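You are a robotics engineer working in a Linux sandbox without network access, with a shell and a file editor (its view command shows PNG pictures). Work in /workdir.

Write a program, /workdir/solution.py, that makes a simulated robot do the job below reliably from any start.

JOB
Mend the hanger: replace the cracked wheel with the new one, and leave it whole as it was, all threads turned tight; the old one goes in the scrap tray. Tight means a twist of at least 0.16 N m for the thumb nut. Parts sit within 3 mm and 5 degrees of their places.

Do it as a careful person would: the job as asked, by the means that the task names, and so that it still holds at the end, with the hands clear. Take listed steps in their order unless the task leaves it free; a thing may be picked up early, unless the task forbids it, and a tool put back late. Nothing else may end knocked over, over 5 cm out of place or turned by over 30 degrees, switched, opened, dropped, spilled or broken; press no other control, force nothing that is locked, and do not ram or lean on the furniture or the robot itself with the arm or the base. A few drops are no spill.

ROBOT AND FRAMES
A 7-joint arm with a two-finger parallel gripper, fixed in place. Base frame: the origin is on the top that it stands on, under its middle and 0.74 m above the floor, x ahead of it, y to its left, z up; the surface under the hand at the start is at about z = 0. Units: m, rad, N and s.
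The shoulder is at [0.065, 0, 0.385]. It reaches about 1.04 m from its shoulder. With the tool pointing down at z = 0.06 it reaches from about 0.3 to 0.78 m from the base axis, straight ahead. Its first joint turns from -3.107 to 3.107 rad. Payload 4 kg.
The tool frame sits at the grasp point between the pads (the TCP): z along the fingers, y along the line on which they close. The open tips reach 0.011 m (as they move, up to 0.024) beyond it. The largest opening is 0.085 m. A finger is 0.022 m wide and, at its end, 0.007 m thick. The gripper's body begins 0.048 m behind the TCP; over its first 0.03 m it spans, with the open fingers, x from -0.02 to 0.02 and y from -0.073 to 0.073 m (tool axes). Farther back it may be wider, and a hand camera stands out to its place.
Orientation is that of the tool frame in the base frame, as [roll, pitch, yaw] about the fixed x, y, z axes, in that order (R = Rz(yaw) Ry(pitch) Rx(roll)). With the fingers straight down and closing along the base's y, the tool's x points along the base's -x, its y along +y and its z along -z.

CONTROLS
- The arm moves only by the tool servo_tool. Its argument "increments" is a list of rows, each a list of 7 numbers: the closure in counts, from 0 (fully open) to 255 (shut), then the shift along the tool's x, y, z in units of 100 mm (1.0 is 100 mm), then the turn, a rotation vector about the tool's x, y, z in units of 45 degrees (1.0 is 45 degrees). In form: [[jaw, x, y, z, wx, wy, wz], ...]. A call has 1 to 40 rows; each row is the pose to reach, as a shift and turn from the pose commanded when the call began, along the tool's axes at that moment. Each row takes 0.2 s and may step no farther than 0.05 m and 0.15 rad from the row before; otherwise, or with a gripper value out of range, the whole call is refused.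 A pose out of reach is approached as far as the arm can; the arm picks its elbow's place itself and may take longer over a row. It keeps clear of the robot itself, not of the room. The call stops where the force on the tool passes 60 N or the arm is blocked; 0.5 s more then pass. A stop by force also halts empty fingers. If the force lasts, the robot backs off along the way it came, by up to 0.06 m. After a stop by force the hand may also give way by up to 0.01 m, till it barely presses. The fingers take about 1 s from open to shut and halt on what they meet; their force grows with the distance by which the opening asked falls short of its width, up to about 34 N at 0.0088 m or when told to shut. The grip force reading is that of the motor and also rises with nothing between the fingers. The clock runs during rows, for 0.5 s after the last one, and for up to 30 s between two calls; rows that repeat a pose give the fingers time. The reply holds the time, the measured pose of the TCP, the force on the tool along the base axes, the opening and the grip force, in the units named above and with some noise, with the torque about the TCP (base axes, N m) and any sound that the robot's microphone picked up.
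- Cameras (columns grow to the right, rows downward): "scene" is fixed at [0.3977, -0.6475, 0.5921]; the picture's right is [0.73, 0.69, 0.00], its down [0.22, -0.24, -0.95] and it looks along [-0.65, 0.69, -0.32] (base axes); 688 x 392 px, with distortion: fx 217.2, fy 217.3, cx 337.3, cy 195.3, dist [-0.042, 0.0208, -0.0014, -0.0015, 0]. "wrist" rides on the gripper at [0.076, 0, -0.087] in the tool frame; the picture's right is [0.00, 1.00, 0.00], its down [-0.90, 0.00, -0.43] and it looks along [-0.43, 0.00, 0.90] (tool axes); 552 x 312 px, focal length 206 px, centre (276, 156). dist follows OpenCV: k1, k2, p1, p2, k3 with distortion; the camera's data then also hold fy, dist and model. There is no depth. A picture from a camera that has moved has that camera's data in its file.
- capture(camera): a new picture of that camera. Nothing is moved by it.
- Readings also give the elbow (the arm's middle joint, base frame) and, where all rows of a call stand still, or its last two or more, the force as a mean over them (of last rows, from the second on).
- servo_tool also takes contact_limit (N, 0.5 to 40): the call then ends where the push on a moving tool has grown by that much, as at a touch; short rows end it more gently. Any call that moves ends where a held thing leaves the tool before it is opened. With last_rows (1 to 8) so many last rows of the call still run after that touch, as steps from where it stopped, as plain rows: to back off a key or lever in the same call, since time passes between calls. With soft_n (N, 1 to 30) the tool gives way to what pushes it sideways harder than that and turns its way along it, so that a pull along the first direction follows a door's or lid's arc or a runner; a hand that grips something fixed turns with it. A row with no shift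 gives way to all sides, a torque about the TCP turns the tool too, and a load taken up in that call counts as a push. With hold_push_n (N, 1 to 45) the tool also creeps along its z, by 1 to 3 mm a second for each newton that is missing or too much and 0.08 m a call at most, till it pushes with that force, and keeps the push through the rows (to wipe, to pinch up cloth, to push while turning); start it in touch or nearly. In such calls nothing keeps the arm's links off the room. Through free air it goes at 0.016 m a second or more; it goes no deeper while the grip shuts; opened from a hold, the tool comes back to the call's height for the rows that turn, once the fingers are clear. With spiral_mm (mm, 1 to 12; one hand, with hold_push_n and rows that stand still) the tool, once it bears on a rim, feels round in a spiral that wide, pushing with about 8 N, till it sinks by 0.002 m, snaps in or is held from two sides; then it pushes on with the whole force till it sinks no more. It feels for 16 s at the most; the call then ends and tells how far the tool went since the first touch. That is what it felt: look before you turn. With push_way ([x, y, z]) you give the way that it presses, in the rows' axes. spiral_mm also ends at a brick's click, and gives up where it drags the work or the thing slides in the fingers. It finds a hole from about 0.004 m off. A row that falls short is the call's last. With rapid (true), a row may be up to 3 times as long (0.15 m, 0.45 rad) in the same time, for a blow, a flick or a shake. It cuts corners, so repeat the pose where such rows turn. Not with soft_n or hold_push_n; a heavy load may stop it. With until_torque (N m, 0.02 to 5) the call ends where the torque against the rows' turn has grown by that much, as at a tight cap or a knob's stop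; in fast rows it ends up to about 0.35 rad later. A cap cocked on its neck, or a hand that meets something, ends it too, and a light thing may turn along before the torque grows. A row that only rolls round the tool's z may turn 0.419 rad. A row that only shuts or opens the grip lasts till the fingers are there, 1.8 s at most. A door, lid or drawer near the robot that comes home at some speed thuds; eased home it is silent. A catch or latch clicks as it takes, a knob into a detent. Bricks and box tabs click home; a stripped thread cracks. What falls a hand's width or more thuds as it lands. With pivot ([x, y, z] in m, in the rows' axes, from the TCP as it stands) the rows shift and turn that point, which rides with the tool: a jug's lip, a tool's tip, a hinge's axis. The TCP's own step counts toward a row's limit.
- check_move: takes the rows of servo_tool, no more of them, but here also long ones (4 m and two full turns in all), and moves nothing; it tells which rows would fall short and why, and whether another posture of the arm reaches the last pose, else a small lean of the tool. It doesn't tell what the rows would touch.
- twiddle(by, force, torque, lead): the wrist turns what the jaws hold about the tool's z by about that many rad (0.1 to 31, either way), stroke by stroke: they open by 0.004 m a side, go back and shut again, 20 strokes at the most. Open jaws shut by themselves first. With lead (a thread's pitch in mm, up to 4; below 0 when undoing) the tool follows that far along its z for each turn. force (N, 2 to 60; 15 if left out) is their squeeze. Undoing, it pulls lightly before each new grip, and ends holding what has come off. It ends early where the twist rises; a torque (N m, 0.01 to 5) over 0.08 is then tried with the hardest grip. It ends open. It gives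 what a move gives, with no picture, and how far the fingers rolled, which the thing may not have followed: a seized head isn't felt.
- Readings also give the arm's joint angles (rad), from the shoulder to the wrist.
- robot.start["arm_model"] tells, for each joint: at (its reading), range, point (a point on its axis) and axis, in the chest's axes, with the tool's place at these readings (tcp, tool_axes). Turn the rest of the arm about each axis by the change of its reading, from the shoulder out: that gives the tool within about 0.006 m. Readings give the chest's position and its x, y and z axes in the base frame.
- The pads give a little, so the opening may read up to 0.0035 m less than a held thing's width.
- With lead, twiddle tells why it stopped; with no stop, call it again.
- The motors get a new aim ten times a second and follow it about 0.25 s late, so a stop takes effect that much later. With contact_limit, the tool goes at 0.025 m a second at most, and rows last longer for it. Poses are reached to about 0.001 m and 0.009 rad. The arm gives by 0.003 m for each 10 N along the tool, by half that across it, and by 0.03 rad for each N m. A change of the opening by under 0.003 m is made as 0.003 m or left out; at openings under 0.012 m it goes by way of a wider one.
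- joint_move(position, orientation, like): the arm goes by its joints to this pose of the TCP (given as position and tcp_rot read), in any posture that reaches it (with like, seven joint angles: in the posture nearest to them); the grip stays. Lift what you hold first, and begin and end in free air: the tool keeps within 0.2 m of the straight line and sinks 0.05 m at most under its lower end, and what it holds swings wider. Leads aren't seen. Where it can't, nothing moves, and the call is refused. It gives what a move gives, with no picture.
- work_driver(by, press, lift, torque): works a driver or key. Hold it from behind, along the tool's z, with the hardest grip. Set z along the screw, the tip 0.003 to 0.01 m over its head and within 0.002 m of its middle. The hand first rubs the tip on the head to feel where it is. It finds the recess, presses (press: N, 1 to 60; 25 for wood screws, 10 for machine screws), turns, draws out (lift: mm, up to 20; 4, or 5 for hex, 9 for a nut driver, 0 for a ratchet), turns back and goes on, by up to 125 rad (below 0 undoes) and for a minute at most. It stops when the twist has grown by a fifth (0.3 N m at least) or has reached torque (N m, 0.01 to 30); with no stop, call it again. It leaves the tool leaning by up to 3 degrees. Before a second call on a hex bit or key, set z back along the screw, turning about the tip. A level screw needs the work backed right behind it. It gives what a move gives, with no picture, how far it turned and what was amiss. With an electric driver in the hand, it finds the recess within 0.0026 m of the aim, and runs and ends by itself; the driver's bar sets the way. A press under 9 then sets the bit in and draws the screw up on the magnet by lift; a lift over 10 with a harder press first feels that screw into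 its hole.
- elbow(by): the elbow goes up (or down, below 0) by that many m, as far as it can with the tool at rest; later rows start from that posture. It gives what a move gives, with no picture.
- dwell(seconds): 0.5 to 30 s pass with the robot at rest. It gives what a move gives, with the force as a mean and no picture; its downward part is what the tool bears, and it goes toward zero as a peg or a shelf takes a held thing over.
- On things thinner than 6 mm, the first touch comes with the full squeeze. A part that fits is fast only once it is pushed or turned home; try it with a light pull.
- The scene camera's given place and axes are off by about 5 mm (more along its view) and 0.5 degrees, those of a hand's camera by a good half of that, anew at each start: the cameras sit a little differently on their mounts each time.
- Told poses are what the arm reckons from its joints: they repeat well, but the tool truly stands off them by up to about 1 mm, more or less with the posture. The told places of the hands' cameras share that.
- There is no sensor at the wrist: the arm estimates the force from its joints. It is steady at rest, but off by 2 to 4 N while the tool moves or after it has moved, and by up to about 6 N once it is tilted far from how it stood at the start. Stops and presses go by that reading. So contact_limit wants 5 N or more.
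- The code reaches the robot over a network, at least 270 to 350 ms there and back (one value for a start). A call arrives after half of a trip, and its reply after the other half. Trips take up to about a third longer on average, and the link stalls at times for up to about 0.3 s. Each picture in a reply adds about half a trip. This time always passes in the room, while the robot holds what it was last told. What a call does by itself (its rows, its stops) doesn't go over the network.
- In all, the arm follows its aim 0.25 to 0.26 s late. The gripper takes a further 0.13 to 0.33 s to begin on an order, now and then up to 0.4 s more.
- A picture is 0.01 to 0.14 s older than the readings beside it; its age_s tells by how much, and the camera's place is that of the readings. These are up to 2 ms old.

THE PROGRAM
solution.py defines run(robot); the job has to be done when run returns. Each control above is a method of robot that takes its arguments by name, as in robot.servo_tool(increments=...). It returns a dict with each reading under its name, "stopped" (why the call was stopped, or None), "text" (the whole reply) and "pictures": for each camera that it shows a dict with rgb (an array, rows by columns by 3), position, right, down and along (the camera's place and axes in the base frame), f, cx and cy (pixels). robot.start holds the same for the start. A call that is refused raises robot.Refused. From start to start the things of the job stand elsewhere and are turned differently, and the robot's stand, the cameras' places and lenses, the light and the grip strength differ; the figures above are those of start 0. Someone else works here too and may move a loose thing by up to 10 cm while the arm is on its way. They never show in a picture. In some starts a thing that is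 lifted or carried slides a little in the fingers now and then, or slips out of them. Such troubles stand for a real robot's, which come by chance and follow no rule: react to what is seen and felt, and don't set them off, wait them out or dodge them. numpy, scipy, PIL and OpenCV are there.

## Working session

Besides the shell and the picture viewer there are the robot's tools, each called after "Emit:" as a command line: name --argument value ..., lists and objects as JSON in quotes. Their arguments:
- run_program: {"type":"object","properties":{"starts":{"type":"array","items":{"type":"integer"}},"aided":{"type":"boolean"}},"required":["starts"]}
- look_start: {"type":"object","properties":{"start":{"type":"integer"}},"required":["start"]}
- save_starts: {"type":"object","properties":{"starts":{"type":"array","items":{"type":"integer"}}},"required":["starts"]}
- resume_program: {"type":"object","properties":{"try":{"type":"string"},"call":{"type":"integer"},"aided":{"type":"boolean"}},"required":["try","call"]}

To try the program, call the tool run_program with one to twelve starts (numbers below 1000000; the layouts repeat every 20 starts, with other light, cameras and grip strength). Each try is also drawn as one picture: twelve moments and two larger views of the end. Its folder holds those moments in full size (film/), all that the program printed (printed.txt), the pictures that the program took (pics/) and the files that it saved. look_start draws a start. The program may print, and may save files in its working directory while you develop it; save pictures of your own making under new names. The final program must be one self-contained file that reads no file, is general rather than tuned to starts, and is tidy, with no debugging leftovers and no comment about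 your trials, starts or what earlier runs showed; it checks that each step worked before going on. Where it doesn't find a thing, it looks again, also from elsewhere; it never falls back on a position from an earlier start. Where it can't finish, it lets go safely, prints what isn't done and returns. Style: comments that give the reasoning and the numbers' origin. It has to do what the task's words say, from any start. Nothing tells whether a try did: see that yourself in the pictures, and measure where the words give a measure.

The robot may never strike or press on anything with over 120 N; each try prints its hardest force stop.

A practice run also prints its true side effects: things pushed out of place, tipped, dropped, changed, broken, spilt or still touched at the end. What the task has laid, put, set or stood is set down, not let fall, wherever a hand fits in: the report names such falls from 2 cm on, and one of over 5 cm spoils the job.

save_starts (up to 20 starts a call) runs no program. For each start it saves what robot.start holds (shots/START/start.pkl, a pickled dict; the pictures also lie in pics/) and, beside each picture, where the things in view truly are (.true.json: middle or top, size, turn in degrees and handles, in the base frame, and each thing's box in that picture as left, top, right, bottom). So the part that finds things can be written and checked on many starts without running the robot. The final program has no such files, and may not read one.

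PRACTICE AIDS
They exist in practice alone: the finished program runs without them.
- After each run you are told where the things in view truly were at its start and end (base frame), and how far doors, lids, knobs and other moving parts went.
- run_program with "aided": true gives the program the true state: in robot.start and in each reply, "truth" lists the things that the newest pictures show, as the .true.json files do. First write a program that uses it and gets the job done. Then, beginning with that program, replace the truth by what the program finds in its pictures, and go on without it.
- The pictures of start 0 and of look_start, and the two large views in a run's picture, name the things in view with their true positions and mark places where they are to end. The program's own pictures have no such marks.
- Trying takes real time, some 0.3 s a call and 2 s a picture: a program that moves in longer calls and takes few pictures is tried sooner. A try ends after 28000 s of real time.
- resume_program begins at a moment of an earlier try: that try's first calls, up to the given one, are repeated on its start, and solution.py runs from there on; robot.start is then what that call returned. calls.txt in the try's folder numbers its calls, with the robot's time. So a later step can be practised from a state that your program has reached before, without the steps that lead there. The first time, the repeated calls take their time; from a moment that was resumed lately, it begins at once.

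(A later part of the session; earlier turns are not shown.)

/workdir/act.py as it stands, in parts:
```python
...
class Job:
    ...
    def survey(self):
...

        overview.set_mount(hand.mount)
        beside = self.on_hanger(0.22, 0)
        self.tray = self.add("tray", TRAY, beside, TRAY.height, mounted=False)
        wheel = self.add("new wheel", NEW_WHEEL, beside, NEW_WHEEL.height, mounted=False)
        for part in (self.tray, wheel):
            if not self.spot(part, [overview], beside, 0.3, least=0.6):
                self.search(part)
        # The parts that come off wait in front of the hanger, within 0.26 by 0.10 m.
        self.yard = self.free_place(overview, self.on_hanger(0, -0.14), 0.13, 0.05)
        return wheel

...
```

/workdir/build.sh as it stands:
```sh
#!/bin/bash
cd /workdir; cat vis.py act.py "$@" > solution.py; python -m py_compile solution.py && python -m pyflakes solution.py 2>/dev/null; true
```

View /workdir/view/a.png

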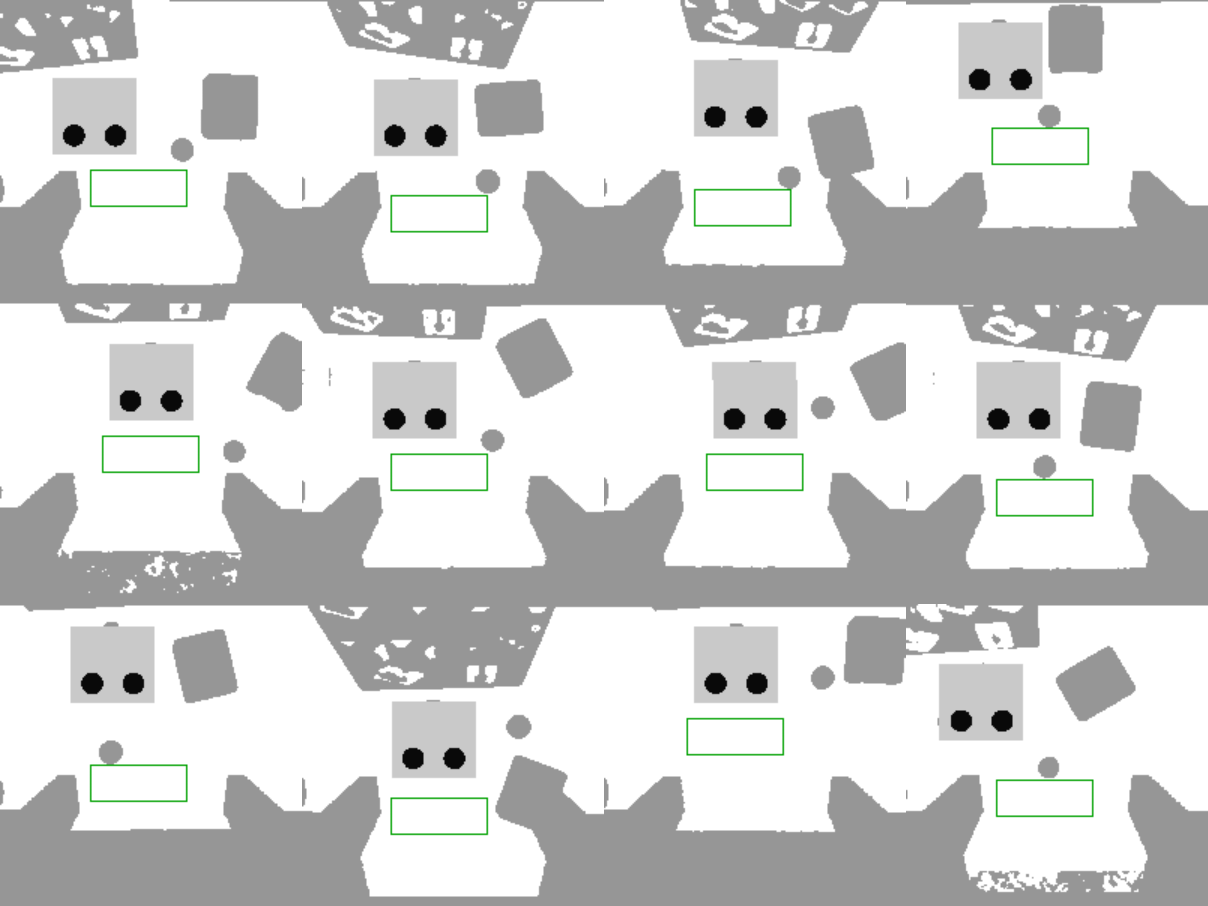

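```bash
cd /workdir; sed -i 's/within 0.26 by 0.10 m/within 0.26 by 0.12 m/; s/self.on_hanger(0, -0.14), 0.13, 0.05)/self.on_hanger(0, -0.14), 0.13, 0.06)/' act.py; ./build.sh dev.py
```

```text
(no output)
```

Emit:
run_program --starts '[230,119]' --aided true

```text
start 230: the program ran to its end; ended at 737 s after 277 calls; force stops 0; side effects: none; picture: runs/013_start230/film.png
truly, at the start (base frame, m): wheel middle [0.245, 0.19, 0.039], turned 0.0 degrees; wheel middle [0.478, 0.069, 0.009], turned 66.0 degrees; hanger cover plate middle [0.3, 0.19, 0.063], turned 0.0 degrees; thumb nut middle [0.245, 0.19, 0.074], turned 0.0 degrees; thumb nut middle [0.355, 0.19, 0.074], turned 0.0 degrees; cracked wheel middle [0.355, 0.19, 0.039], turned 0.0 degrees; scrap top [0.597, 0.282, 0.004], turned 121.0 degrees; leaflet middle [0.243, 0.465, 0.133], turned 4.0 degrees; plate rest middle [0.04, 0.3, 0.01], turned 0.0 degrees
truly, at the end (base frame, m): wheel middle [0.245, 0.19, 0.039], turned 0.0 degrees; wheel middle [0.355, 0.19, 0.039], turned 70.0 degrees; hanger cover plate middle [0.3, 0.191, 0.063], turned 0.0 degrees; thumb nut middle [0.245, 0.19, 0.074], turned -116.0 degrees; thumb nut middle [0.355, 0.19, 0.074], turned -129.0 degrees; cracked wheel middle [0.598, 0.283, 0.013], turned 0.0 degrees; scrap top [0.597, 0.282, 0.004], turned 121.0 degrees; leaflet middle [0.243, 0.465, 0.133], turned 4.0 degrees; plate rest middle [0.04, 0.3, 0.01], turned 0.0 degrees; scrap tray middle [0.597, 0.282, 0.018], turned 121.0 degrees
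409s call 165: the fingers missed the spacer; trying again
left: [] 737s 277 calls

start 119: the program ran to its end; ended at 770 s after 269 calls; force stops 0; side effects: none; picture: runs/013_start119/film.png
truly, at the start (base frame, m): wheel middle [0.445, 0.19, 0.039], turned 0.0 degrees; wheel middle [0.806, 0.131, 0.009], turned 49.0 degrees; hanger cover plate middle [0.5, 0.19, 0.063], turned 0.0 degrees; thumb nut middle [0.445, 0.19, 0.074], turned 0.0 degrees; thumb nut middle [0.555, 0.19, 0.074], turned 0.0 degrees; cracked wheel middle [0.555, 0.19, 0.039], turned 0.0 degrees; scrap top [0.75, 0.271, 0.004], turned -3.0 degrees
truly, at the end (base frame, m): wheel middle [0.445, 0.19, 0.039], turned 0.0 degrees; wheel middle [0.555, 0.19, 0.039], turned 45.0 degrees; hanger cover plate middle [0.5, 0.19, 0.063], turned 0.0 degrees; thumb nut middle [0.445, 0.19, 0.074], turned 0.0 degrees; thumb nut middle [0.555, 0.19, 0.074], turned -98.0 degrees; cracked wheel middle [0.75, 0.271, 0.013], turned 1.0 degrees; scrap top [0.75, 0.271, 0.004], turned -3.0 degrees; plate rest middle [0.24, 0.3, 0.01], turned 0.0 degrees; leaflet middle [0.483, 0.505, 0.133], turned -2.0 degrees; scrap tray middle [0.75, 0.271, 0.018], turned -3.0 degrees
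394s call 151: the new wheel needs an upright grip; trying again
left: [] 770s 269 calls
```

View /workdir/runs/013_start230/film.png

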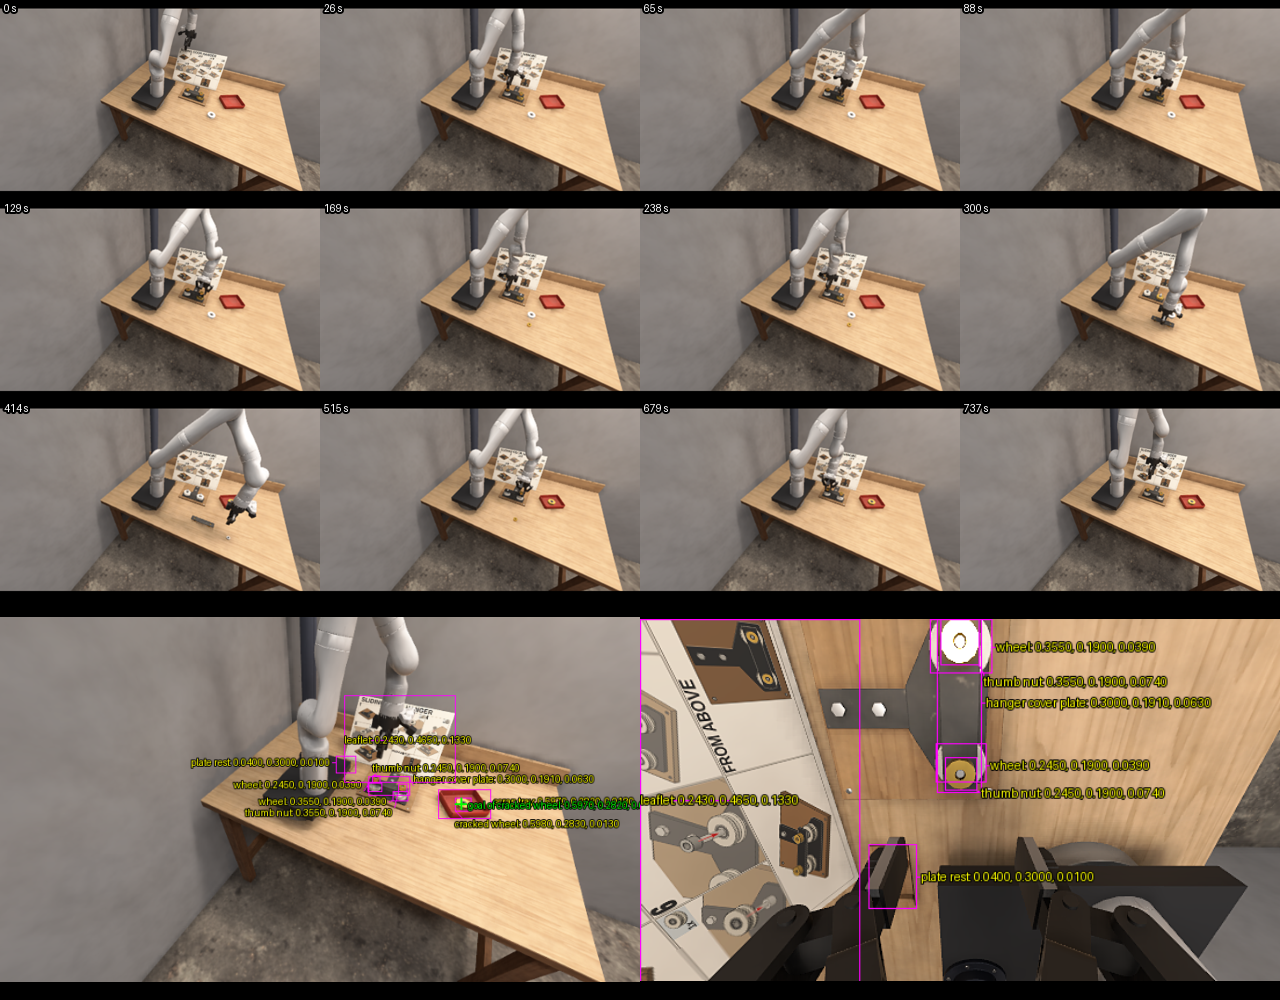

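```bash
cd /workdir; sed -e 's/\[//g; s/\]//g; s/, / /g' runs/013_start230/full.txt | grep -v unscrew | sed -n '1,400p' | cut -c1-230 | sed -n '14,150p'
```

```text
13 PIC 5 survey/look
   match (0.88 596 283 35 -1012) (0.61 377 434 35 -1501)
   spot tray True 594.1 284.5 35.0 -1034.3
   match (0.87 479 70 18 -1) (0.55 344 195 18 -1)
   spot new wheel True 479.7 69.5 18.0 -1.0
## done: find the hanger the new wheel and the tray
14 26s pick/grip 1 p 246.3 187.6 129.5 r 3.138 0.0 0.0 F 2.2 0.9 0.8 Tz -0.01 w 43.5 gf 0 q7 -0.183 el 0.7471
15 28s pick/travel/move 4 p 355.7 190.1 124.3 r 3.138 0.0 0.0 F 0.5 -0.1 -0.1 Tz 0.0 w 43.5 gf 0 q7 -0.077 el 0.7242
16 31s pick/roll 7 p 355.4 190.2 124.7 r 3.138 0.0 -1.726 F 1.2 -0.9 1.3 Tz -0.1 w 43.5 gf 0 q7 -1.183 el 0.658
17 32s pick/travel/move 2 p 355.5 190.3 124.8 r 3.137 0.0 -1.724 F 1.2 -0.8 1.3 Tz -0.1 w 43.5 gf 0 q7 -1.182 el 0.658
18 34s pick/lower 9 cont=10 p 354.8 189.8 91.4 r 3.137 0.0 -1.724 F 1.7 0.5 0.6 Tz -0.06 w 43.5 gf 0 q7 -1.089 el 0.6369 <thumb nut 355 190 74 0 t0>
19 36s pick/grip 1 p 355.1 190.0 91.7 r 3.138 0.0 -1.724 F 2.2 0.4 0.8 Tz -0.07 w 28.8 gf 43 q7 -1.089 el 0.6369 <thumb nut 355 190 74 0 t0>
54 137s pick/rise/move 2 cont=25 p 354.4 190.2 125.0 r 3.138 -0.004 2.875 F 0.4 -0.7 -0.3 Tz 0.0 w 27.2 gf 42 q7 1.581 el 0.7119 <thumb nut 354 191 109 -127 t0>
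55 140s pick/unwind/roll 8 p 354.6 190.6 124.9 r 3.138 0.0 0.573 F 0.9 0.7 0.0 Tz -0.17 w 27.2 gf 43 q7 0.059 el 0.729 <thumb nut 355 191 109 101 t0>
56 142s park/look_at/travel/move 7 p 442.2 -25.9 169.7 r -3.14 -0.002 0.0 F 1.0 1.0 0.8 Tz -0.06 w 27.2 gf 43 q7 0.234 el 0.7447 <thumb nut 443 -26 153 68 t0>
57 PIC 6 park/look_at/look
58 144s park/set_down/travel/move 3 p 481.4 -25.5 124.7 r -3.138 -0.002 0.0 F 1.2 -0.3 0.5 Tz 0.0 w 27.2 gf 43 q7 0.241 el 0.708 <thumb nut 482 -26 108 68 t0>
59 150s park/set_down/lower 27 cont=10 p 481.8 -25.4 24.2 r -3.14 -0.002 0.0 F -0.4 0.5 5.2 Tz -0.01 w 27.2 gf 43 q7 0.269 el 0.636 <thumb nut 483 -26 8 68 t0>
60 152s park/set_down/release/grip 1 p 481.8 -25.4 24.2 r -3.14 -0.002 0.0 F 1.1 0.6 0.2 Tz 0.0 w 43.2 gf 0 q7 0.269 el 0.636 <thumb nut 482 -25 8 68 t0>
61 154s park/set_down/rise/move 4 p 481.8 -25.3 125.1 r -3.14 -0.002 0.0 F 1.6 0.5 -0.8 Tz -0.14 w 43.2 gf 0 q7 0.232 el 0.708
62 155s pick/grip 1 p 481.9 -25.4 124.7 r -3.14 -0.002 0.0 F 1.6 0.5 -0.8 Tz -0.14 w 43.2 gf 0 q7 0.232 el 0.708
63 158s pick/travel/move 10 p 244.3 190.1 124.6 r -3.14 -0.001 0.0 F 1.3 1.3 0.6 Tz 0.1 w 43.2 gf 0 q7 -0.353 el 0.7449
64 160s pick/roll 6 p 244.9 190.0 124.5 r -3.142 -0.002 -1.504 F 1.7 0.1 -0.1 Tz -0.07 w 43.2 gf 0 q7 -1.223 el 0.7351
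65 161s pick/travel/move 2 p 244.9 190.3 124.8 r -3.14 -0.001 -1.503 F 1.7 0.2 -0.2 Tz -0.06 w 43.2 gf 0 q7 -1.223 el 0.7351
66 164s pick/lower 9 cont=10 p 245.5 190.2 91.8 r -3.141 -0.001 -1.503 F 2.6 -0.4 0.4 Tz -0.03 w 43.2 gf 0 q7 -0.918 el 0.7148 <thumb nut 245 190 74 0 t0>
67 166s pick/grip 1 p 245.0 190.2 92.2 r -3.141 -0.001 -1.501 F 1.8 -0.2 1.0 Tz -0.06 w 29.3 gf 43 q7 -0.92 el 0.7148 <thumb nut 245 190 74 0 t0>
102 261s pick/rise/move 2 cont=25 p 245.4 190.8 124.9 r -3.141 -0.002 3.098 F 3.2 -0.9 -0.3 Tz -0.14 w 27.2 gf 42 q7 1.433 el 0.7389 <thumb nut 245 191 109 -115 t0>
103 263s pick/unwind/roll 8 p 245.7 190.6 124.4 r -3.141 0.002 0.801 F 1.6 0.9 1.3 Tz -0.07 w 27.2 gf 43 q7 0.145 el 0.745 <thumb nut 246 191 108 114 t0>
104 266s park/look_at/travel/move 8 p 342.4 -26.5 170.6 r -3.142 -0.002 -0.005 F 1.6 0.7 0.0 Tz -0.06 w 27.2 gf 43 q7 0.321 el 0.7708 <thumb nut 343 -27 154 67 t0>
105 PIC 7 park/look_at/look
106 268s park/set_down/travel/move 3 p 381.9 -25.3 124.5 r -3.141 -0.002 -0.004 F 2.4 0.2 -0.7 Tz -0.04 w 27.2 gf 42 q7 0.347 el 0.7351 <thumb nut 382 -26 108 67 t0>
107 274s park/set_down/lower 26 cont=10 p 382.2 -26.1 24.2 r -3.141 -0.002 -0.004 F -0.1 -0.1 6.6 Tz 0.02 w 27.2 gf 42 q7 0.374 el 0.6481 <thumb nut 383 -26 8 67 t0>
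108 276s park/set_down/release/grip 1 p 382.3 -26.2 24.1 r -3.141 -0.002 -0.004 F 0.5 -0.1 1.6 Tz 0.01 w 43.2 gf 0 q7 0.374 el 0.6481 <thumb nut 383 -26 8 67 t0>
109 277s park/set_down/rise/move 4 p 382.2 -25.6 125.2 r -3.141 -0.003 -0.004 F 1.1 -1.9 2.1 Tz 0.03 w 43.2 gf 0 q7 0.335 el 0.7361
## done: take off the nuts
110 279s pick/grip 1 p 382.3 -25.7 125.0 r -3.141 -0.002 -0.004 F 1.1 -1.9 2.2 Tz 0.03 w 55.3 gf 0 q7 0.335 el 0.735
111 281s pick/travel/move 7 p 299.3 190.2 124.9 r 3.14 -0.002 -0.004 F 1.9 0.0 1.0 Tz -0.05 w 55.3 gf 0 q7 -0.227 el 0.7372
112 284s pick/lower 13 cont=10 p 299.2 190.2 74.9 r 3.14 -0.002 -0.004 F 1.0 -0.3 1.6 Tz 0.0 w 55.3 gf 0 q7 -0.182 el 0.6979 <ver plate 300 190 63 0 t0>
113 287s pick/grip 1 p 299.2 190.2 75.0 r 3.141 -0.002 0.004 F 0.8 -0.1 1.6 Tz -0.01 w 35.5 gf 42 q7 -0.178 el 0.6979 <ver plate 300 190 63 0 t0>
114 290s pick/rise/move 3 cont=25 p 299.0 190.3 125.3 r 3.138 0.005 0.002 F 1.6 2.5 -1.8 Tz -0.09 w 35.5 gf 42 q7 -0.229 el 0.7369 <ver plate 300 190 113 0 t0>
115 292s park_plate/look_at/travel/move 7 p 472.3 74.1 149.8 r 3.141 0.0 0.004 F 0.7 -0.6 -0.4 Tz 0.06 w 35.5 gf 41 q7 0.131 el 0.72 <ver plate 473 74 137 0 t0>
116 PIC 8 park_plate/look_at/look
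   match (0.87 483 -25 16 -1) (0.05 463 -45 16 -1)
   spot nut True 482.6 -25.0 16.0 -1.0
   match (0.83 383 -26 16 -1) (0.56 392 -20 16 -1)
   spot nut True 383.2 -25.3 16.0 -1.0
117 294s park_plate/set_down/travel/move 4 p 432.2 -24.7 124.6 r -3.14 0.0 0.002 F 0.5 1.1 -1.5 Tz -0.09 w 35.5 gf 42 q7 0.387 el 0.7219 <ver plate 433 -25 112 0 t0>
118 300s park_plate/set_down/lower 26 cont=10 p 432.5 -24.2 31.2 r -3.14 0.0 0.004 F 1.9 0.3 -1.5 Tz -0.05 w 35.5 gf 42 q7 0.436 el 0.6509 stopped in row 26: the force on the tool changed by as much as was ask <ver plate 433 -25 1
119 302s park_plate/set_down/release/grip 1 p 432.5 -24.2 31.2 r -3.14 0.0 0.004 F 2.0 0.3 -0.0 Tz -0.02 w 55.3 gf 0 q7 0.436 el 0.6509 <ver plate 433 -25 19 0 t0>
120 304s park_plate/set_down/rise/move 4 p 431.4 -24.7 125.4 r -3.14 -0.002 0.004 F 2.8 1.4 1.0 Tz -0.03 w 55.3 gf 0 q7 0.375 el 0.7233
## done: take off the cover plate
121 305s cracked_stud/grip 1 p 431.5 -24.7 125.2 r -3.14 0.0 0.004 F 2.8 1.4 1.1 Tz -0.04 w 85.3 gf 0 q7 0.374 el 0.7219
122 308s cracked_stud/look_at/travel/move 8 p 270.8 190.5 129.0 r 3.141 -0.002 0.004 F 1.7 0.5 1.5 Tz 0.0 w 85.3 gf 0 q7 -0.209 el 0.744
123 PIC 9 cracked_stud/look_at/look
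124 310s pick/grip 1 p 271.3 190.3 129.0 r -3.14 0.0 -0.003 F 1.7 0.3 1.5 Tz -0.04 w 36.5 gf 0 q7 -0.209 el 0.744
125 312s pick/travel/move 4 p 355.6 189.3 125.0 r -3.14 0.0 -0.003 F 1.9 -0.6 1.0 Tz -0.11 w 36.5 gf 0 q7 -0.096 el 0.725
126 315s pick/lower 13 cont=10 p 355.4 189.7 73.8 r -3.14 0.0 -0.003 F 1.8 -1.2 0.9 Tz 0.05 w 36.5 gf 0 q7 -0.037 el 0.6899 <el spacer 355 190 54 0 t0> <ked wheel 355 190 39 0 t0>
127 317s pick/grip 1 p 355.5 189.8 73.9 r -3.14 0.0 -0.003 F 1.9 -1.1 1.0 Tz 0.05 w 21.5 gf 43 q7 -0.037 el 0.6899 <el spacer 355 190 54 0 t0> <ked wheel 355 190 39 0 t0>
128 320s pick/rise/move 3 cont=25 p 355.7 189.8 124.6 r -3.14 -0.002 -0.003 F 0.9 -0.3 0.9 Tz -0.02 w 21.5 gf 42 q7 -0.103 el 0.725 <el spacer 355 190 104 0 t0>
129 322s park/look_at/travel/move 9 p 531.3 -26.1 169.4 r -3.14 0.0 -0.003 F 1.2 -0.2 1.6 Tz 0.02 w 21.5 gf 43 q7 0.325 el 0.7089 <el spacer 531 -26 149 0 t0>
130 PIC 10 park/look_at/look
131 324s park/set_down/travel/move 3 p 572.2 -26.3 125.0 r -3.14 -0.002 -0.003 F 2.4 -0.8 2.0 Tz -0.05 w 21.5 gf 43 q7 0.344 el 0.6669 <el spacer 572 -26 105 0 t0>
132 330s park/set_down/lower 26 cont=10 p 572.8 -26.4 26.3 r -3.14 0.0 -0.003 F 0.1 0.5 9.3 Tz 0.06 w 21.5 gf 43 q7 0.382 el 0.604 <el spacer 572 -26 6 0 t0>
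133 332s park/set_down/release/grip 1 p 572.7 -26.5 26.2 r -3.14 0.0 -0.003 F 2.9 0.4 1.1 Tz 0.07 w 36.5 gf 0 q7 0.382 el 0.604 <el spacer 572 -27 6 0 t0>
134 334s park/set_down/rise/move 4 p 572.2 -26.6 125.1 r 3.14 -0.002 -0.004 F 1.4 -0.3 2.4 Tz -0.04 w 36.5 gf 0 q7 0.325 el 0.6671
## done: take off the spacer
135 336s pick/grip 1 p 572.2 -26.6 124.8 r 3.14 0.0 -0.004 F 1.4 -0.2 2.4 Tz -0.03 w 74.5 gf 0 q7 0.323 el 0.6671
136 339s pick/travel/move 9 p 355.0 190.0 124.7 r 3.138 -0.002 -0.004 F 2.0 -0.5 2.1 Tz -0.11 w 74.5 gf 0 q7 -0.117 el 0.7249
137 343s pick/lower 18 cont=10 p 354.7 189.9 50.4 r 3.138 0.0 -0.004 F 1.5 -1.5 -0.1 Tz 0.05 w 74.5 gf 0 q7 -0.042 el 0.6709 <ked wheel 355 190 39 0 t0>
138 345s pick/grip 1 p 354.8 190.0 50.7 r 3.138 0.0 -0.004 F 1.6 -1.4 0.1 Tz 0.05 w 55.3 gf 42 q7 -0.044 el 0.6709 <ked wheel 355 190 39 0 t0>
139 349s pick/rise/move 3 cont=25 p 354.7 190.2 125.2 r 3.138 0.0 -0.004 F 1.7 -0.6 -0.1 Tz -0.11 w 55.3 gf 41 q7 -0.126 el 0.726 <ked wheel 355 190 113 0 t0>
140 352s scrap/look_at/travel/move 7 p 544.5 284.2 194.4 r 3.14 0.0 -0.004 F 2.2 0.2 0.0 Tz 0.07 w 55.3 gf 42 q7 -0.272 el 0.67 <ked wheel 545 284 183 0 t0>
141 PIC 11 scrap/look_at/look
   match (0.83 598 283 35 -1012) (0.67 611 290 35 -1012)
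   spot tray True 597.4 282.5 35.0 -1025.7
142 354s scrap/set_down/travel/move 4 p 597.6 282.8 124.7 r 3.14 -0.002 -0.004 F 3.7 0.6 -0.1 Tz 0.12 w 55.3 gf 42 q7 -0.227 el 0.6069 <ked wheel 598 283 113 0 t0>
143 360s scrap/set_down/lower 26 cont=10 p 598.2 283.3 24.7 r 3.137 0.0 -0.005 F 0.1 -0.7 7.1 Tz 0.07 w 55.3 gf 42 q7 -0.213 el 0.546 <ked wheel 598 283 13 0 t0> <crap tray 597 282 18 121 t0>
144 362s scrap/set_down/release/grip 1 p 598.2 283.3 24.7 r 3.139 0.0 -0.003 F 1.4 -0.1 0.7 Tz 0.1 w 74.0 gf 0 q7 -0.209 el 0.546 <ked wheel 598 283 13 0 t0> <crap tray 597 282 18 121 t0>
145 363s scrap/set_down/rise/move 4 p 597.5 282.5 125.5 r 3.139 -0.002 -0.003 F 1.9 -0.1 2.3 Tz -0.03 w 74.0 gf 0 q7 -0.241 el 0.6079
146 365s scrap/look_at/travel/move 3 p 557.6 282.3 153.7 r 3.139 -0.002 -0.003 F 1.4 0.4 1.5 Tz -0.16 w 74.0 gf 0 q7 -0.258 el 0.646
147 PIC 12 scrap/look_at/look
   match (0.93 598 284 22 -1) (0.26 577 234 22 -1)
   spot cracked wheel True 597.8 283.5 22.0 -1.0
## done: put the cracked wheel in the tray
148 366s pick/grip 1 p 557.5 282.3 153.8 r 3.139 0.0 -0.003 F 1.4 0.4 1.5 Tz -0.16 w 74.0 gf 0 q7 -0.258 el 0.646
149 369s pick/travel/move 7 p 480.0 69.3 124.7 r -3.138 0.004 -0.002 F 1.9 0.6 1.2 Tz -0.04 w 74.0 gf 0 q7 0.199 el 0.702
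150 PIC 13 pick/look
   match (0.83 479 68 18 -1) (0.16 492 81 18 -1)
   spot new wheel True 477.8 68.6 18.0 -1.0
151 370s pick/travel/move 2 p 478.2 68.5 124.8 r -3.14 0.006 -0.002 F 1.7 0.5 0.7 Tz -0.03 w 74.0 gf 0 q7 0.201 el 0.7029
152 376s pick/lower 22 cont=10 p 478.3 68.7 22.1 r -3.14 0.006 -0.002 F 1.9 1.1 0.5 Tz 0.12 w 74.0 gf 0 q7 0.265 el 0.632 <wheel 478 69 9 66 t0>
153 378s pick/grip 1 p 478.2 68.7 22.2 r 3.142 0.005 -0.002 F 1.9 1.1 0.8 Tz 0.12 w 54.8 gf 42 q7 0.265 el 0.632 <wheel 478 69 9 66 t0>
154 PIC 14 pick/look
   match (0.71 478 69 18 -1) (0.23 486 67 18 -1)
   spot new wheel True 477.8 68.8 18.0 -1.0
155 383s pick/rise/move 4 cont=25 p 477.9 68.4 124.7 r 3.142 0.005 -0.002 F 1.5 0.6 -0.1 Tz -0.07 w 54.5 gf 40 q7 0.206 el 0.703 <wheel 477 68 112 70 t0>
156 385s mount/slide_on/travel/move 6 p 355.1 190.4 125.1 r 3.142 0.005 -0.002 F 1.5 -1.7 -0.1 Tz 0.07 w 54.5 gf 40 q7 -0.105 el 0.7251 <wheel 355 190 112 70 t0>
157 393s mount/slide_on/lower 33 cont=8 p 355.5 189.6 52.1 r -3.138 -0.001 -0.002 F 0.8 0.6 2.0 Tz -0.04 w 54.5 gf 40 q7 -0.026 el 0.6729 stopped in row 33: the force on the tool changed by as much as was ask <wheel 355 190 39 70 
158 394s mount/release/grip 1 p 355.4 189.5 52.1 r -3.138 -0.001 -0.002 F 0.8 0.6 1.6 Tz -0.04 w 74.5 gf 0 q7 -0.026 el 0.6721 <wheel 355 190 39 70 t0>
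159 396s mount/rise/move 3 p 355.2 189.8 125.1 r -3.136 -0.001 -0.002 F 1.5 -0.3 0.9 Tz 0.01 w 74.5 gf 0 q7 -0.106 el 0.7258
## done: fit the new wheel
160 397s pick/grip 1 p 355.3 189.7 124.9 r -3.138 -0.001 -0.002 F 1.5 -0.3 0.9 Tz 0.0 w 36.5 gf 0 q7 -0.106 el 0.7258
161 400s pick/travel/move 9 p 572.8 -25.3 125.4 r 3.14 -0.002 0.002 F 1.7 0.8 0.9 Tz -0.14 w 36.5 gf 0 q7 0.328 el 0.667
162 PIC 15 pick/look
   match (0.93 572 -26 12 -1) (0.09 552 -18 12 -1)
   spot spacer True 572.1 -25.9 12.0 -1.0
163 402s pick/travel/move 2 p 572.8 -25.0 125.5 r 3.14 -0.002 0.002 F 1.7 0.8 1.0 Tz -0.14 w 36.5 gf 0 q7 0.328 el 0.667
164 407s pick/lower 22 cont=10 p 572.2 -25.9 25.9 r 3.14 -0.002 0.002 F 0.3 0.4 1.9 Tz -0.05 w 36.5 gf 0 q7 0.367 el 0.605
165 409s pick/grip 1 p 572.2 -25.9 26.0 r 3.14 -0.002 0.002 F 0.3 0.4 1.9 Tz -0.05 w 0.0 gf 30 q7 0.367 el 0.605
## the fingers missed the spacer; trying again
166 410s grip 1 p 572.2 -25.9 26.0 r 3.14 -0.002 0.002 F 0.3 0.4 2.0 Tz -0.04 w 36.0 gf 0 q7 0.367 el 0.605
167 412s unwind/rise/move 4 p 572.9 -25.6 125.7 r 3.136 0.001 0.002 F 1.6 -1.9 0.2 Tz -0.02 w 36.0 gf 0 q7 0.309 el 0.667
168 414s unwind/roll 3 p 572.5 -25.6 125.2 r 3.136 0.003 -0.047 F 1.9 -1.8 -0.1 Tz 0.05 w 36.0 gf 0 q7 0.286 el 0.6661
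169 415s pick/search/grip 1 p 572.6 -25.6 125.3 r 3.136 0.002 -0.047 F 1.9 -1.8 -0.1 Tz 0.06 w 84.8 gf 0 q7 0.286 el 0.6661
170 417s pick/search/look_at/travel/move 3 p 571.7 -66.0 191.0 r 3.141 0.003 -0.005 F 2.4 -0.1 0.6 Tz 0.06 w 84.8 gf 0 q7 0.36 el 0.6971
171 PIC 16 pick/search/look_at/look
172 419s pick/search/look_at/travel/move 4 p 572.1 14.9 190.0 r 3.14 0.003 -0.005 F 0.9 -1.9 1.1 Tz 0.02 w 84.8 gf 0 q7 0.201 el 0.699
173 PIC 17 pick/search/look_at/look
   match (0.93 615 -69 12 -1) (0.29 486 -25 22 -1)
   spot spacer True 614.9 -68.5 13.0 -1.0
174 422s pick/grip 1 p 572.2 14.7 189.8 r 3.142 0.005 0.0 F 0.7 -1.7 0.9 Tz 0.05 w 36.0 gf 0 q7 0.208 el 0.6991
175 423s pick/travel/move 4 p 614.8 -68.8 125.2 r 3.14 0.0 0.0 F 0.9 -1.0 1.8 Tz -0.02 w 36.0 gf 0 q7 0.368 el 0.6421
176 PIC 18 pick/look
   match (0.93 615 -69 12 -1) (0.07 634 -56 12 -1)
   spot spacer True 614.9 -68.4 12.0 -1.0
177 425s pick/travel/move 2 p 614.9 -68.7 125.4 r 3.14 0.0 0.0 F 0.9 -1.1 1.9 Tz -0.02 w 36.0 gf 0 q7 0.368 el 0.6421
178 430s pick/lower 22 cont=10 p 615.2 -68.3 26.3 r 3.14 0.0 0.0 F 1.0 0.3 0.9 Tz -0.03 w 36.0 gf 0 q7 0.391 el 0.582 <el spacer 615 -69 6 15 t0>
179 432s pick/grip 1 p 615.1 -68.3 26.3 r 3.138 0.0 0.0 F 1.1 0.3 0.8 Tz -0.03 w 20.0 gf 43 q7 0.393 el 0.582 <el spacer 614 -68 6 23 t1>
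180 PIC 19 pick/look
   match (0.79 614 -68 12 -1) (0.28 620 -66 12 -1)
   spot spacer True 613.9 -68.3 12.0 -1.0
181 438s pick/rise/move 4 cont=25 p 614.8 -68.2 125.3 r 3.138 0.0 0.0 F 2.6 0.9 0.2 Tz 0.09 w 20.0 gf 43 q7 0.353 el 0.6429 <el spacer 614 -69 105 23 t0>
182 441s mount/slide_on/travel/move 11 p 355.6 189.9 124.6 r 3.14 0.0 0.0 F 1.8 0.5 0.5 Tz 0.01 w 20.0 gf 43 q7 -0.133 el 0.7261 <el spacer 355 190 105 23 t1>
183 446s mount/slide_on/lower 23 cont=8 p 356.0 189.9 73.8 r 3.138 0.0 -0.002 F 0.0 -1.1 5.7 Tz 0.02 w 20.0 gf 43 q7 -0.08 el 0.69 <el spacer 355 190 54 23 t0> <wheel 355 190 39 70 t0>
184 448s mount/release/grip 1 p 355.8 189.9 73.8 r 3.138 0.0 0.0 F 0.6 -0.4 0.4 Tz 0.01 w 36.0 gf 0 q7 -0.08 el 0.6898 <el spacer 355 190 54 23 t0> <wheel 355 190 39 70 t0>
185 450s mount/rise/move 3 p 356.2 190.1 125.1 r 3.14 0.0 0.0 F 1.5 -0.5 0.0 Tz -0.02 w 36.0 gf 0 q7 -0.138 el 0.726
## done: fit the spacer
```

```bash
cd /workdir && ls && wc -l vis.py act.py dev.py && cat build.sh && cat vis.py
```

```text
__pycache__
act.py
base.py
build.sh
dat.py
dev.py
mont.py
pics
runs
shots
show.py
solution.py
start0
t1.py
t2.py
t3.py
t4.py
t5.py
t6.py
t7.py
t8.py
tab.py
view
vis.py
  283 vis.py
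  602 act.py
   51 dev.py
  936 total
#!/bin/bash
cd /workdir; cat vis.py act.py "$@" > solution.py; python -m py_compile solution.py && python -m pyflakes solution.py 2>/dev/null; true
"""Replaces the cracked wheel of a two-wheel hanger.

Each of the hanger's two studs carries a spacer, a wheel and a second spacer; a cover plate
spans both, and a thumb nut on each stud clamps the stack. The nuts, the plate, one spacer and
the cracked wheel come off, the new wheel goes on, and the rest goes back in reverse order.

Things are found by matching their outlines in pictures of the wrist camera. The last half
millimetre of each fit is left to touch. Lengths are in m, heights are above the bench.
"""
from collections import namedtuple

import cv2
import numpy as np
from scipy.spatial.transform import Rotation

PI = np.pi
UP = np.array([0.0, 0.0, 1.0])


class Mishap(Exception):
    """A step went wrong in a way that another attempt may mend."""


class Unfinished(Exception):
    """The job cannot go on."""


# ------------------------------------------------------------------------------ shapes

def yaw_matrix(yaw):
    return Rotation.from_euler("z", yaw).as_matrix()


def tip_reach(opening):
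    """How far the finger tips stand beyond the TCP: they swing on links 57 mm long."""
    return np.sqrt(0.05715 ** 2 - (opening / 2 - 0.0053) ** 2) - 0.0324


# An outline is a table of edge points: x, y, z, the level normal's x and y, and the depth of
# the wall under the edge where that wall looks like the face (its foot is then what is seen).

def circle(radius, x=0.0, z=0.0, count=36):
    angle = np.arange(count) * 2 * PI / count
    c, s = np.cos(angle), np.sin(angle)
    return np.c_[x + radius * c, radius * s, np.full(count, z), c, s, np.zeros(count)]


def line(a, b, z=0.0, wall=0.0):
    """A straight edge from a to b, with the part on its left."""
    a, b = np.array(a), np.array(b)
    length = np.linalg.norm(b - a)
    count = max(2, int(length / 0.004))
    points = a + np.outer((np.arange(count) + 0.5) / count, b - a)
    normal = np.array([b[1] - a[1], a[0] - b[0]]) / length
    return np.c_[points, np.tile([z, *normal, wall], (count, 1))]


def rectangle(x, y, z=0.0, wall=0.0):
    corners = [(-x, -y), (x, -y), (x, y), (-x, y)]
    return np.vstack([line(corners[i - 1], corners[i], z, wall) for i in range(4)])


# The hanger's frame lies on the bench, midway between the studs, with y along the strap.
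STUD_X = 0.055
STUD_TOP = 0.079
PITCH = 0.00125
WHEEL_TOP, SPACER_TOP, PLATE_TOP, NUT_TOP = 0.048, 0.060, 0.065, 0.082
NUT_TOP_LOOSE = 0.091    # a nut that rests on the start of the thread, 7.3 turns up

# The whole hanger as it appears in a picture, where blur lets bright things grow by 0.5 mm:
# the straight edges of the back plate and strap, the cover plate, and the nuts.
BACK_PLATE = [((-0.08, -0.03), (0.08, -0.03)), ((0.09, -0.022), (0.09, 0.012)),
              ((0.08, 0.0276), (0.024, 0.0594)), ((0.0211, 0.064), (0.0211, 0.152)),
              ((0.018, 0.1552), (-0.018, 0.1552)), ((-0.0211, 0.152), (-0.0211, 0.064)),
              ((-0.024, 0.0594), (-0.08, 0.0276)), ((-0.09, 0.012), (-0.09, -0.022))]
HANGER = np.vstack([*(line(a, b, 0.0164, 0.0033) for a, b in BACK_PLATE),
                    rectangle(0.0797, 0.0177, 0.0646, 0.005),
                    *(circle(0.0149, x, 0.081) for x in (-STUD_X, STUD_X)),
                    *(circle(0.0051, x, 0.081, 12) for x in (-STUD_X, STUD_X))])

# outline: the edges of the top face. colour: what that face shows at the radius "face".
# width: the opening that the jaws read on it. depth: how far below its top the tips reach.
# That is 1.5 mm short of what it stands on, except where there is air under it.
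Kind = namedtuple("Kind", "outline colour face width height depth")
NUT = Kind(np.vstack([circle(0.0145), circle(0.005, count=12)]), "brass", 0.010, 0.028, 0.016, 0.0145)
SPACER = Kind(np.vstack([circle(0.011), circle(0.0053, count=16)]), "steel", 0.008, 0.0215, 0.012, 0.0105)
NEW_WHEEL = Kind(np.vstack([circle(0.0272, count=48), circle(0.0105, count=16), circle(0.005, count=8)]),
                 "steel", 0.019, 0.0545, 0.018, 0.0165)
OLD_WHEEL = NEW_WHEEL._replace(colour="brass", depth=0.018)
PLATE = Kind(np.vstack([rectangle(0.0797, 0.0177, wall=0.005),
                        *(circle(0.0057, x, count=16) for x in (-STUD_X, STUD_X))]),
             "steel", 0.012, 0.0355, 0.005, 0.013)
TRAY = Kind(rectangle(0.065, 0.08), "red", 0.045, 0.13, 0.035, 0.0)
TRAY_FLOOR = 0.004


# ------------------------------------------------------------------------------ seeing

def has_colour(colours, name):
    """Redness and yellowness are about 7, 30 on wood, 0, 5 on steel, 6, 57 on brass and 50, 33
    on the tray; the limits lie between. Level metal right under the camera glares white."""
    light, red, yellow = np.moveaxis(colours, -1, 0)
    return {"wood": (yellow > 15) & (yellow < 44) & (red < 22),
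            "steel": yellow < 18,
            "brass": ((yellow > 40) & (red < 25)) | (light > 93),
            "red": red > 28}[name]


class View:
    """A wrist picture, with the camera's pose and the pixels that the hand leaves free."""

    def __init__(self, picture, tcp, axes, opening, mount):
        # Lightness, then redness and yellowness in percent of it, which shade leaves alone.
        self.colours = cv2.cvtColor(picture["rgb"].astype(np.float32) / 255, cv2.COLOR_RGB2Lab)
        self.colours[..., 1:] *= 100 / (self.colours[..., :1] + 16)
        self.told_place = np.array(picture["position"])
        self.told_axes = np.array([picture["right"], picture["down"], picture["along"]]).T
        self.focal = picture["f"]
        self.middle = np.array([picture["cx"], picture["cy"]]) - 0.5
        self.set_mount(mount)
        self.free = self.free_pixels(tcp, axes, opening)

    def set_mount(self, mount):
        """mount: the camera's true shift and turn from its told pose, in its own axes."""
        self.place = self.told_place + self.told_axes @ mount[:3]
        self.axes = self.told_axes @ Rotation.from_rotvec(mount[3:]).as_matrix()

    def project(self, points):
        local = (points - self.place) @ self.axes
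        return self.focal * local[..., :2] / np.maximum(local[..., 2:], 0.005) + self.middle

    def free_pixels(self, tcp, axes, opening):
        """Blanks the fingers and their links (as boxes in the tool frame) and the palm."""
        def box(x, ys, zs):
            return [[a, b, c] for a in (-x, x) for b in ys for c in zs]

        free = np.ones(self.colours.shape[:2], np.float32)
        tip, half = tip_reach(opening), opening / 2
        finger = box(0.012, (half, half + 0.009), (tip + 0.002, tip - 0.04))
        finger += box(0.012, [half + 0.016], [tip - 0.035])
        links = box(0.02, (half - 0.004, half + 0.024), [tip - 0.034])
        links += box(0.02, (0.005, 0.075), [-0.075])
        for corners in (finger, links):
            for side in (1, -1):
                pixels = self.project((np.array(corners) * [1, side, 1]) @ axes.T + tcp)
                cv2.fillConvexPoly(free, cv2.convexHull(np.round(pixels).astype(np.int32)), 0)
        free[int(0.92 * len(free)):] = 0
        return free

    def sample(self, pixels):
        """The colours at a 2-D array of pixel places, and which of them are seen."""
        pixels = pixels.astype(np.float32)
        colours = cv2.remap(self.colours, pixels, None, cv2.INTER_CUBIC, borderMode=cv2.BORDER_REPLICATE)
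        return colours, cv2.remap(self.free, pixels, None, cv2.INTER_NEAREST) > 0

    def share(self, colour, centre, radius):
        """How much of the visible part of a level circle shows this colour."""
        colours, seen = self.sample(self.project(circle(radius)[None, :, :3] + centre[:3]))
        return np.sum(has_colour(colours, colour) & seen) / max(seen.sum(), 6)


def level_grid(centre, z, cells, cell):
    """Points of a level map around centre: columns go along x, rows along y."""
    steps = np.arange(-cells, cells + 1) * cell
    x, y = np.meshgrid(centre[0] + steps, centre[1] + steps)
    return np.dstack([x, y, np.full_like(x, z)])


def edge_directions(view, grid):
    """Maps of cos and sin of twice the colour gradient's angle, and of what is seen."""
    colours, seen = view.sample(view.project(grid))
    colours[..., 0] = 70 * np.log(np.maximum(colours[..., 0], 0) + 16)    # edges in shade count too
    gx = cv2.Sobel(colours, cv2.CV_32F, 1, 0, scale=0.125)
    gy = cv2.Sobel(colours, cv2.CV_32F, 0, 1, scale=0.125)
    xx, yy, xy = (gx * gx).sum(2), (gy * gy).sum(2), (gx * gy).sum(2)
    weight = seen / (xx + yy + 3.0 ** 2)    # wood grain and noise stay under 3 units a cell
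    return (xx - yy) * weight, 2 * xy * weight, seen


def match(views, outline, centre, half, heights, yaws):
    """Poses (x, y, z, yaw) within half of centre where the outline lies on edges, best first.

    Each comes with a score: about 0.8 for a thing in plain view, under 0.4 for most clutter.
    """
    cell = np.linalg.norm(views[0].place - [centre[0], centre[1], np.mean(heights)]) / views[0].focal
    rim = int(np.hypot(outline[:, 0], outline[:, 1]).max() / cell) + 2
    cells = int(half / cell)
    best = np.full((2 * cells + 1, 2 * cells + 1), -1.0)
    best_pose = np.zeros((*best.shape, 2))
    for z in heights:
        layers = []
        for level in np.unique(outline[:, 2]):
            grid = level_grid(centre, z + level, cells + rim, cell)
            maps = np.mean([edge_directions(view, grid) for view in views], axis=0, dtype=np.float32)
            layers.append((outline[outline[:, 2] == level], maps))
        for yaw in yaws:
            sums = np.zeros((3, *best.shape))
            for edges, maps in layers:
                col, row = np.round(yaw_matrix(yaw)[:2, :2] @ edges[:, :2].T / cell).astype(int) + rim
                angle = 2 * (np.arctan2(edges[:, 4], edges[:, 3]) + yaw)
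                for total, image, values in zip(sums, maps, (np.cos(angle), np.sin(angle), 1)):
                    kernel = np.zeros((2 * rim + 1, 2 * rim + 1), np.float32)
                    np.add.at(kernel, (row, col), values / len(outline))
                    total += cv2.matchTemplate(image, kernel, cv2.TM_CCORR)
            score = (sums[0] + sums[1]) / np.maximum(sums[2], 0.6)    # up to 40 % may be hidden
            better = score > best
            best[better], best_pose[better] = score[better], (z, yaw)
    poses = np.dstack([level_grid(centre, 0, cells, cell)[..., :2], best_pose])
    peaks = best == cv2.dilate(best, np.ones((9, 9)))
    return sorted(zip(best[peaks], poses[peaks]), key=lambda peak: -peak[0])


def place_outline(view, outline, pose):
    """The outline's points and normals in the base frame, as this view sees them."""
    turn = yaw_matrix(pose[3])
    points = outline[:, :3] @ turn.T + pose[:3]
    normals = outline[:, 3:5] @ turn[:, :2].T
    facing = ((view.place - points) * normals).sum(1) > 0
    return points - np.outer(facing * outline[:, 5], UP), normals


def nearest_edges(view, outline, pose, reach):
    """For each outline point: the strongest edge within reach pixels, the way across, a weight."""
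    points, normals = place_outline(view, outline, pose)
    pixels = view.project(points)
    along = view.project(points + 0.001 * np.cross(UP, normals)) - pixels
    along /= np.linalg.norm(along, axis=1, keepdims=True) + 1e-9
    across = along[:, ::-1] * [1, -1]
    steps = np.arange(-reach - 1, reach + 1.1, 0.5)
    probes = pixels[:, None] + steps[:, None] * across[:, None]
    (left, left_seen), (right, right_seen) = (view.sample(probes + s * along[:, None]) for s in (-0.7, 0.7))
    colours = (left + right) / 2
    slope = np.linalg.norm(colours[:, 2:] - colours[:, :-2], axis=2)
    peak = 1 + np.argmax(slope[:, 1:-1] * np.exp(-0.5 * (steps[2:-2] / reach) ** 2), axis=1)
    before, top, after = (slope[np.arange(len(slope)), peak + k] for k in (-1, 0, 1))
    shift = np.clip(0.5 * (after - before) / np.maximum(2 * top - before - after, 1e-3), -1, 1)
    valid = (left_seen & right_seen).all(1) & (top >= 0.95 * np.maximum(before, after))
    found = pixels + (steps[peak + 1] + 0.5 * shift)[:, None] * across
    return found, across, valid * np.clip((top - 2) / 6, 0, 1)


def fit(views, outline, start, spread, reaches=(2, 1.5, 1.5)):
    """Fits the outline's pose to the edges, to a fraction of a pixel (robust least squares).

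    start is the pose, followed by the camera's mount if that is to be fitted too, and spread
    says how far each of these numbers may be off. Returns the fitted numbers and the share of
    the outline that lies on an edge.
    """
    def misses(numbers):
        out = []
        for view, (found, across, _) in zip(views, edges):
            if len(numbers) > 4:
                view.set_mount(numbers[4:])
            out.append(((view.project(place_outline(view, outline, numbers)[0]) - found) * across).sum(1))
        return np.concatenate(out)

    state, units, spread = np.array(start, float), np.eye(len(start)), np.maximum(spread, 1e-7)
    for reach in reaches:
        edges = [nearest_edges(view, outline, state, reach) for view in views]
        trust = np.concatenate([edge[2] for edge in edges])
        slopes = np.array([misses(state + 1e-7 * u) - misses(state - 1e-7 * u) for u in units]).T
        slopes *= spread / 2e-7
        for _ in range(4):
            miss = misses(state)
            weight = trust / (1 + (miss / (0.3 * reach)) ** 2) ** 2
            state -= spread * np.linalg.solve(slopes.T @ (slopes * weight[:, None]) + units,
                                              slopes.T @ (weight * miss) + (state - start) / spread)
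        miss = misses(state)
    return state, np.mean((np.abs(miss) < 0.7) & (trust > 0.2))


def crack_depth(view, stud):
    """How much darker than their surroundings the thin lines on a wheel's face are."""
    ring = circle(1.0, count=180)[:, :3]
    centre = np.array([*stud[:2], WHEEL_TOP])
    colours, seen = view.sample(view.project(np.array([centre + r * ring for r in (0.017, 0.020, 0.023)])))
    light = np.tile(colours[..., 0] + 16, 3)
    dips = (1 - light / cv2.morphologyEx(light, cv2.MORPH_CLOSE, np.ones((1, 9))))[:, 180:360]
    away = (centre - view.place) * [1, 1, 0]
    behind_stud = ring @ away > 0.7 * np.linalg.norm(away)
    return np.median(np.max(dips * seen * ~behind_stud, axis=1))
```

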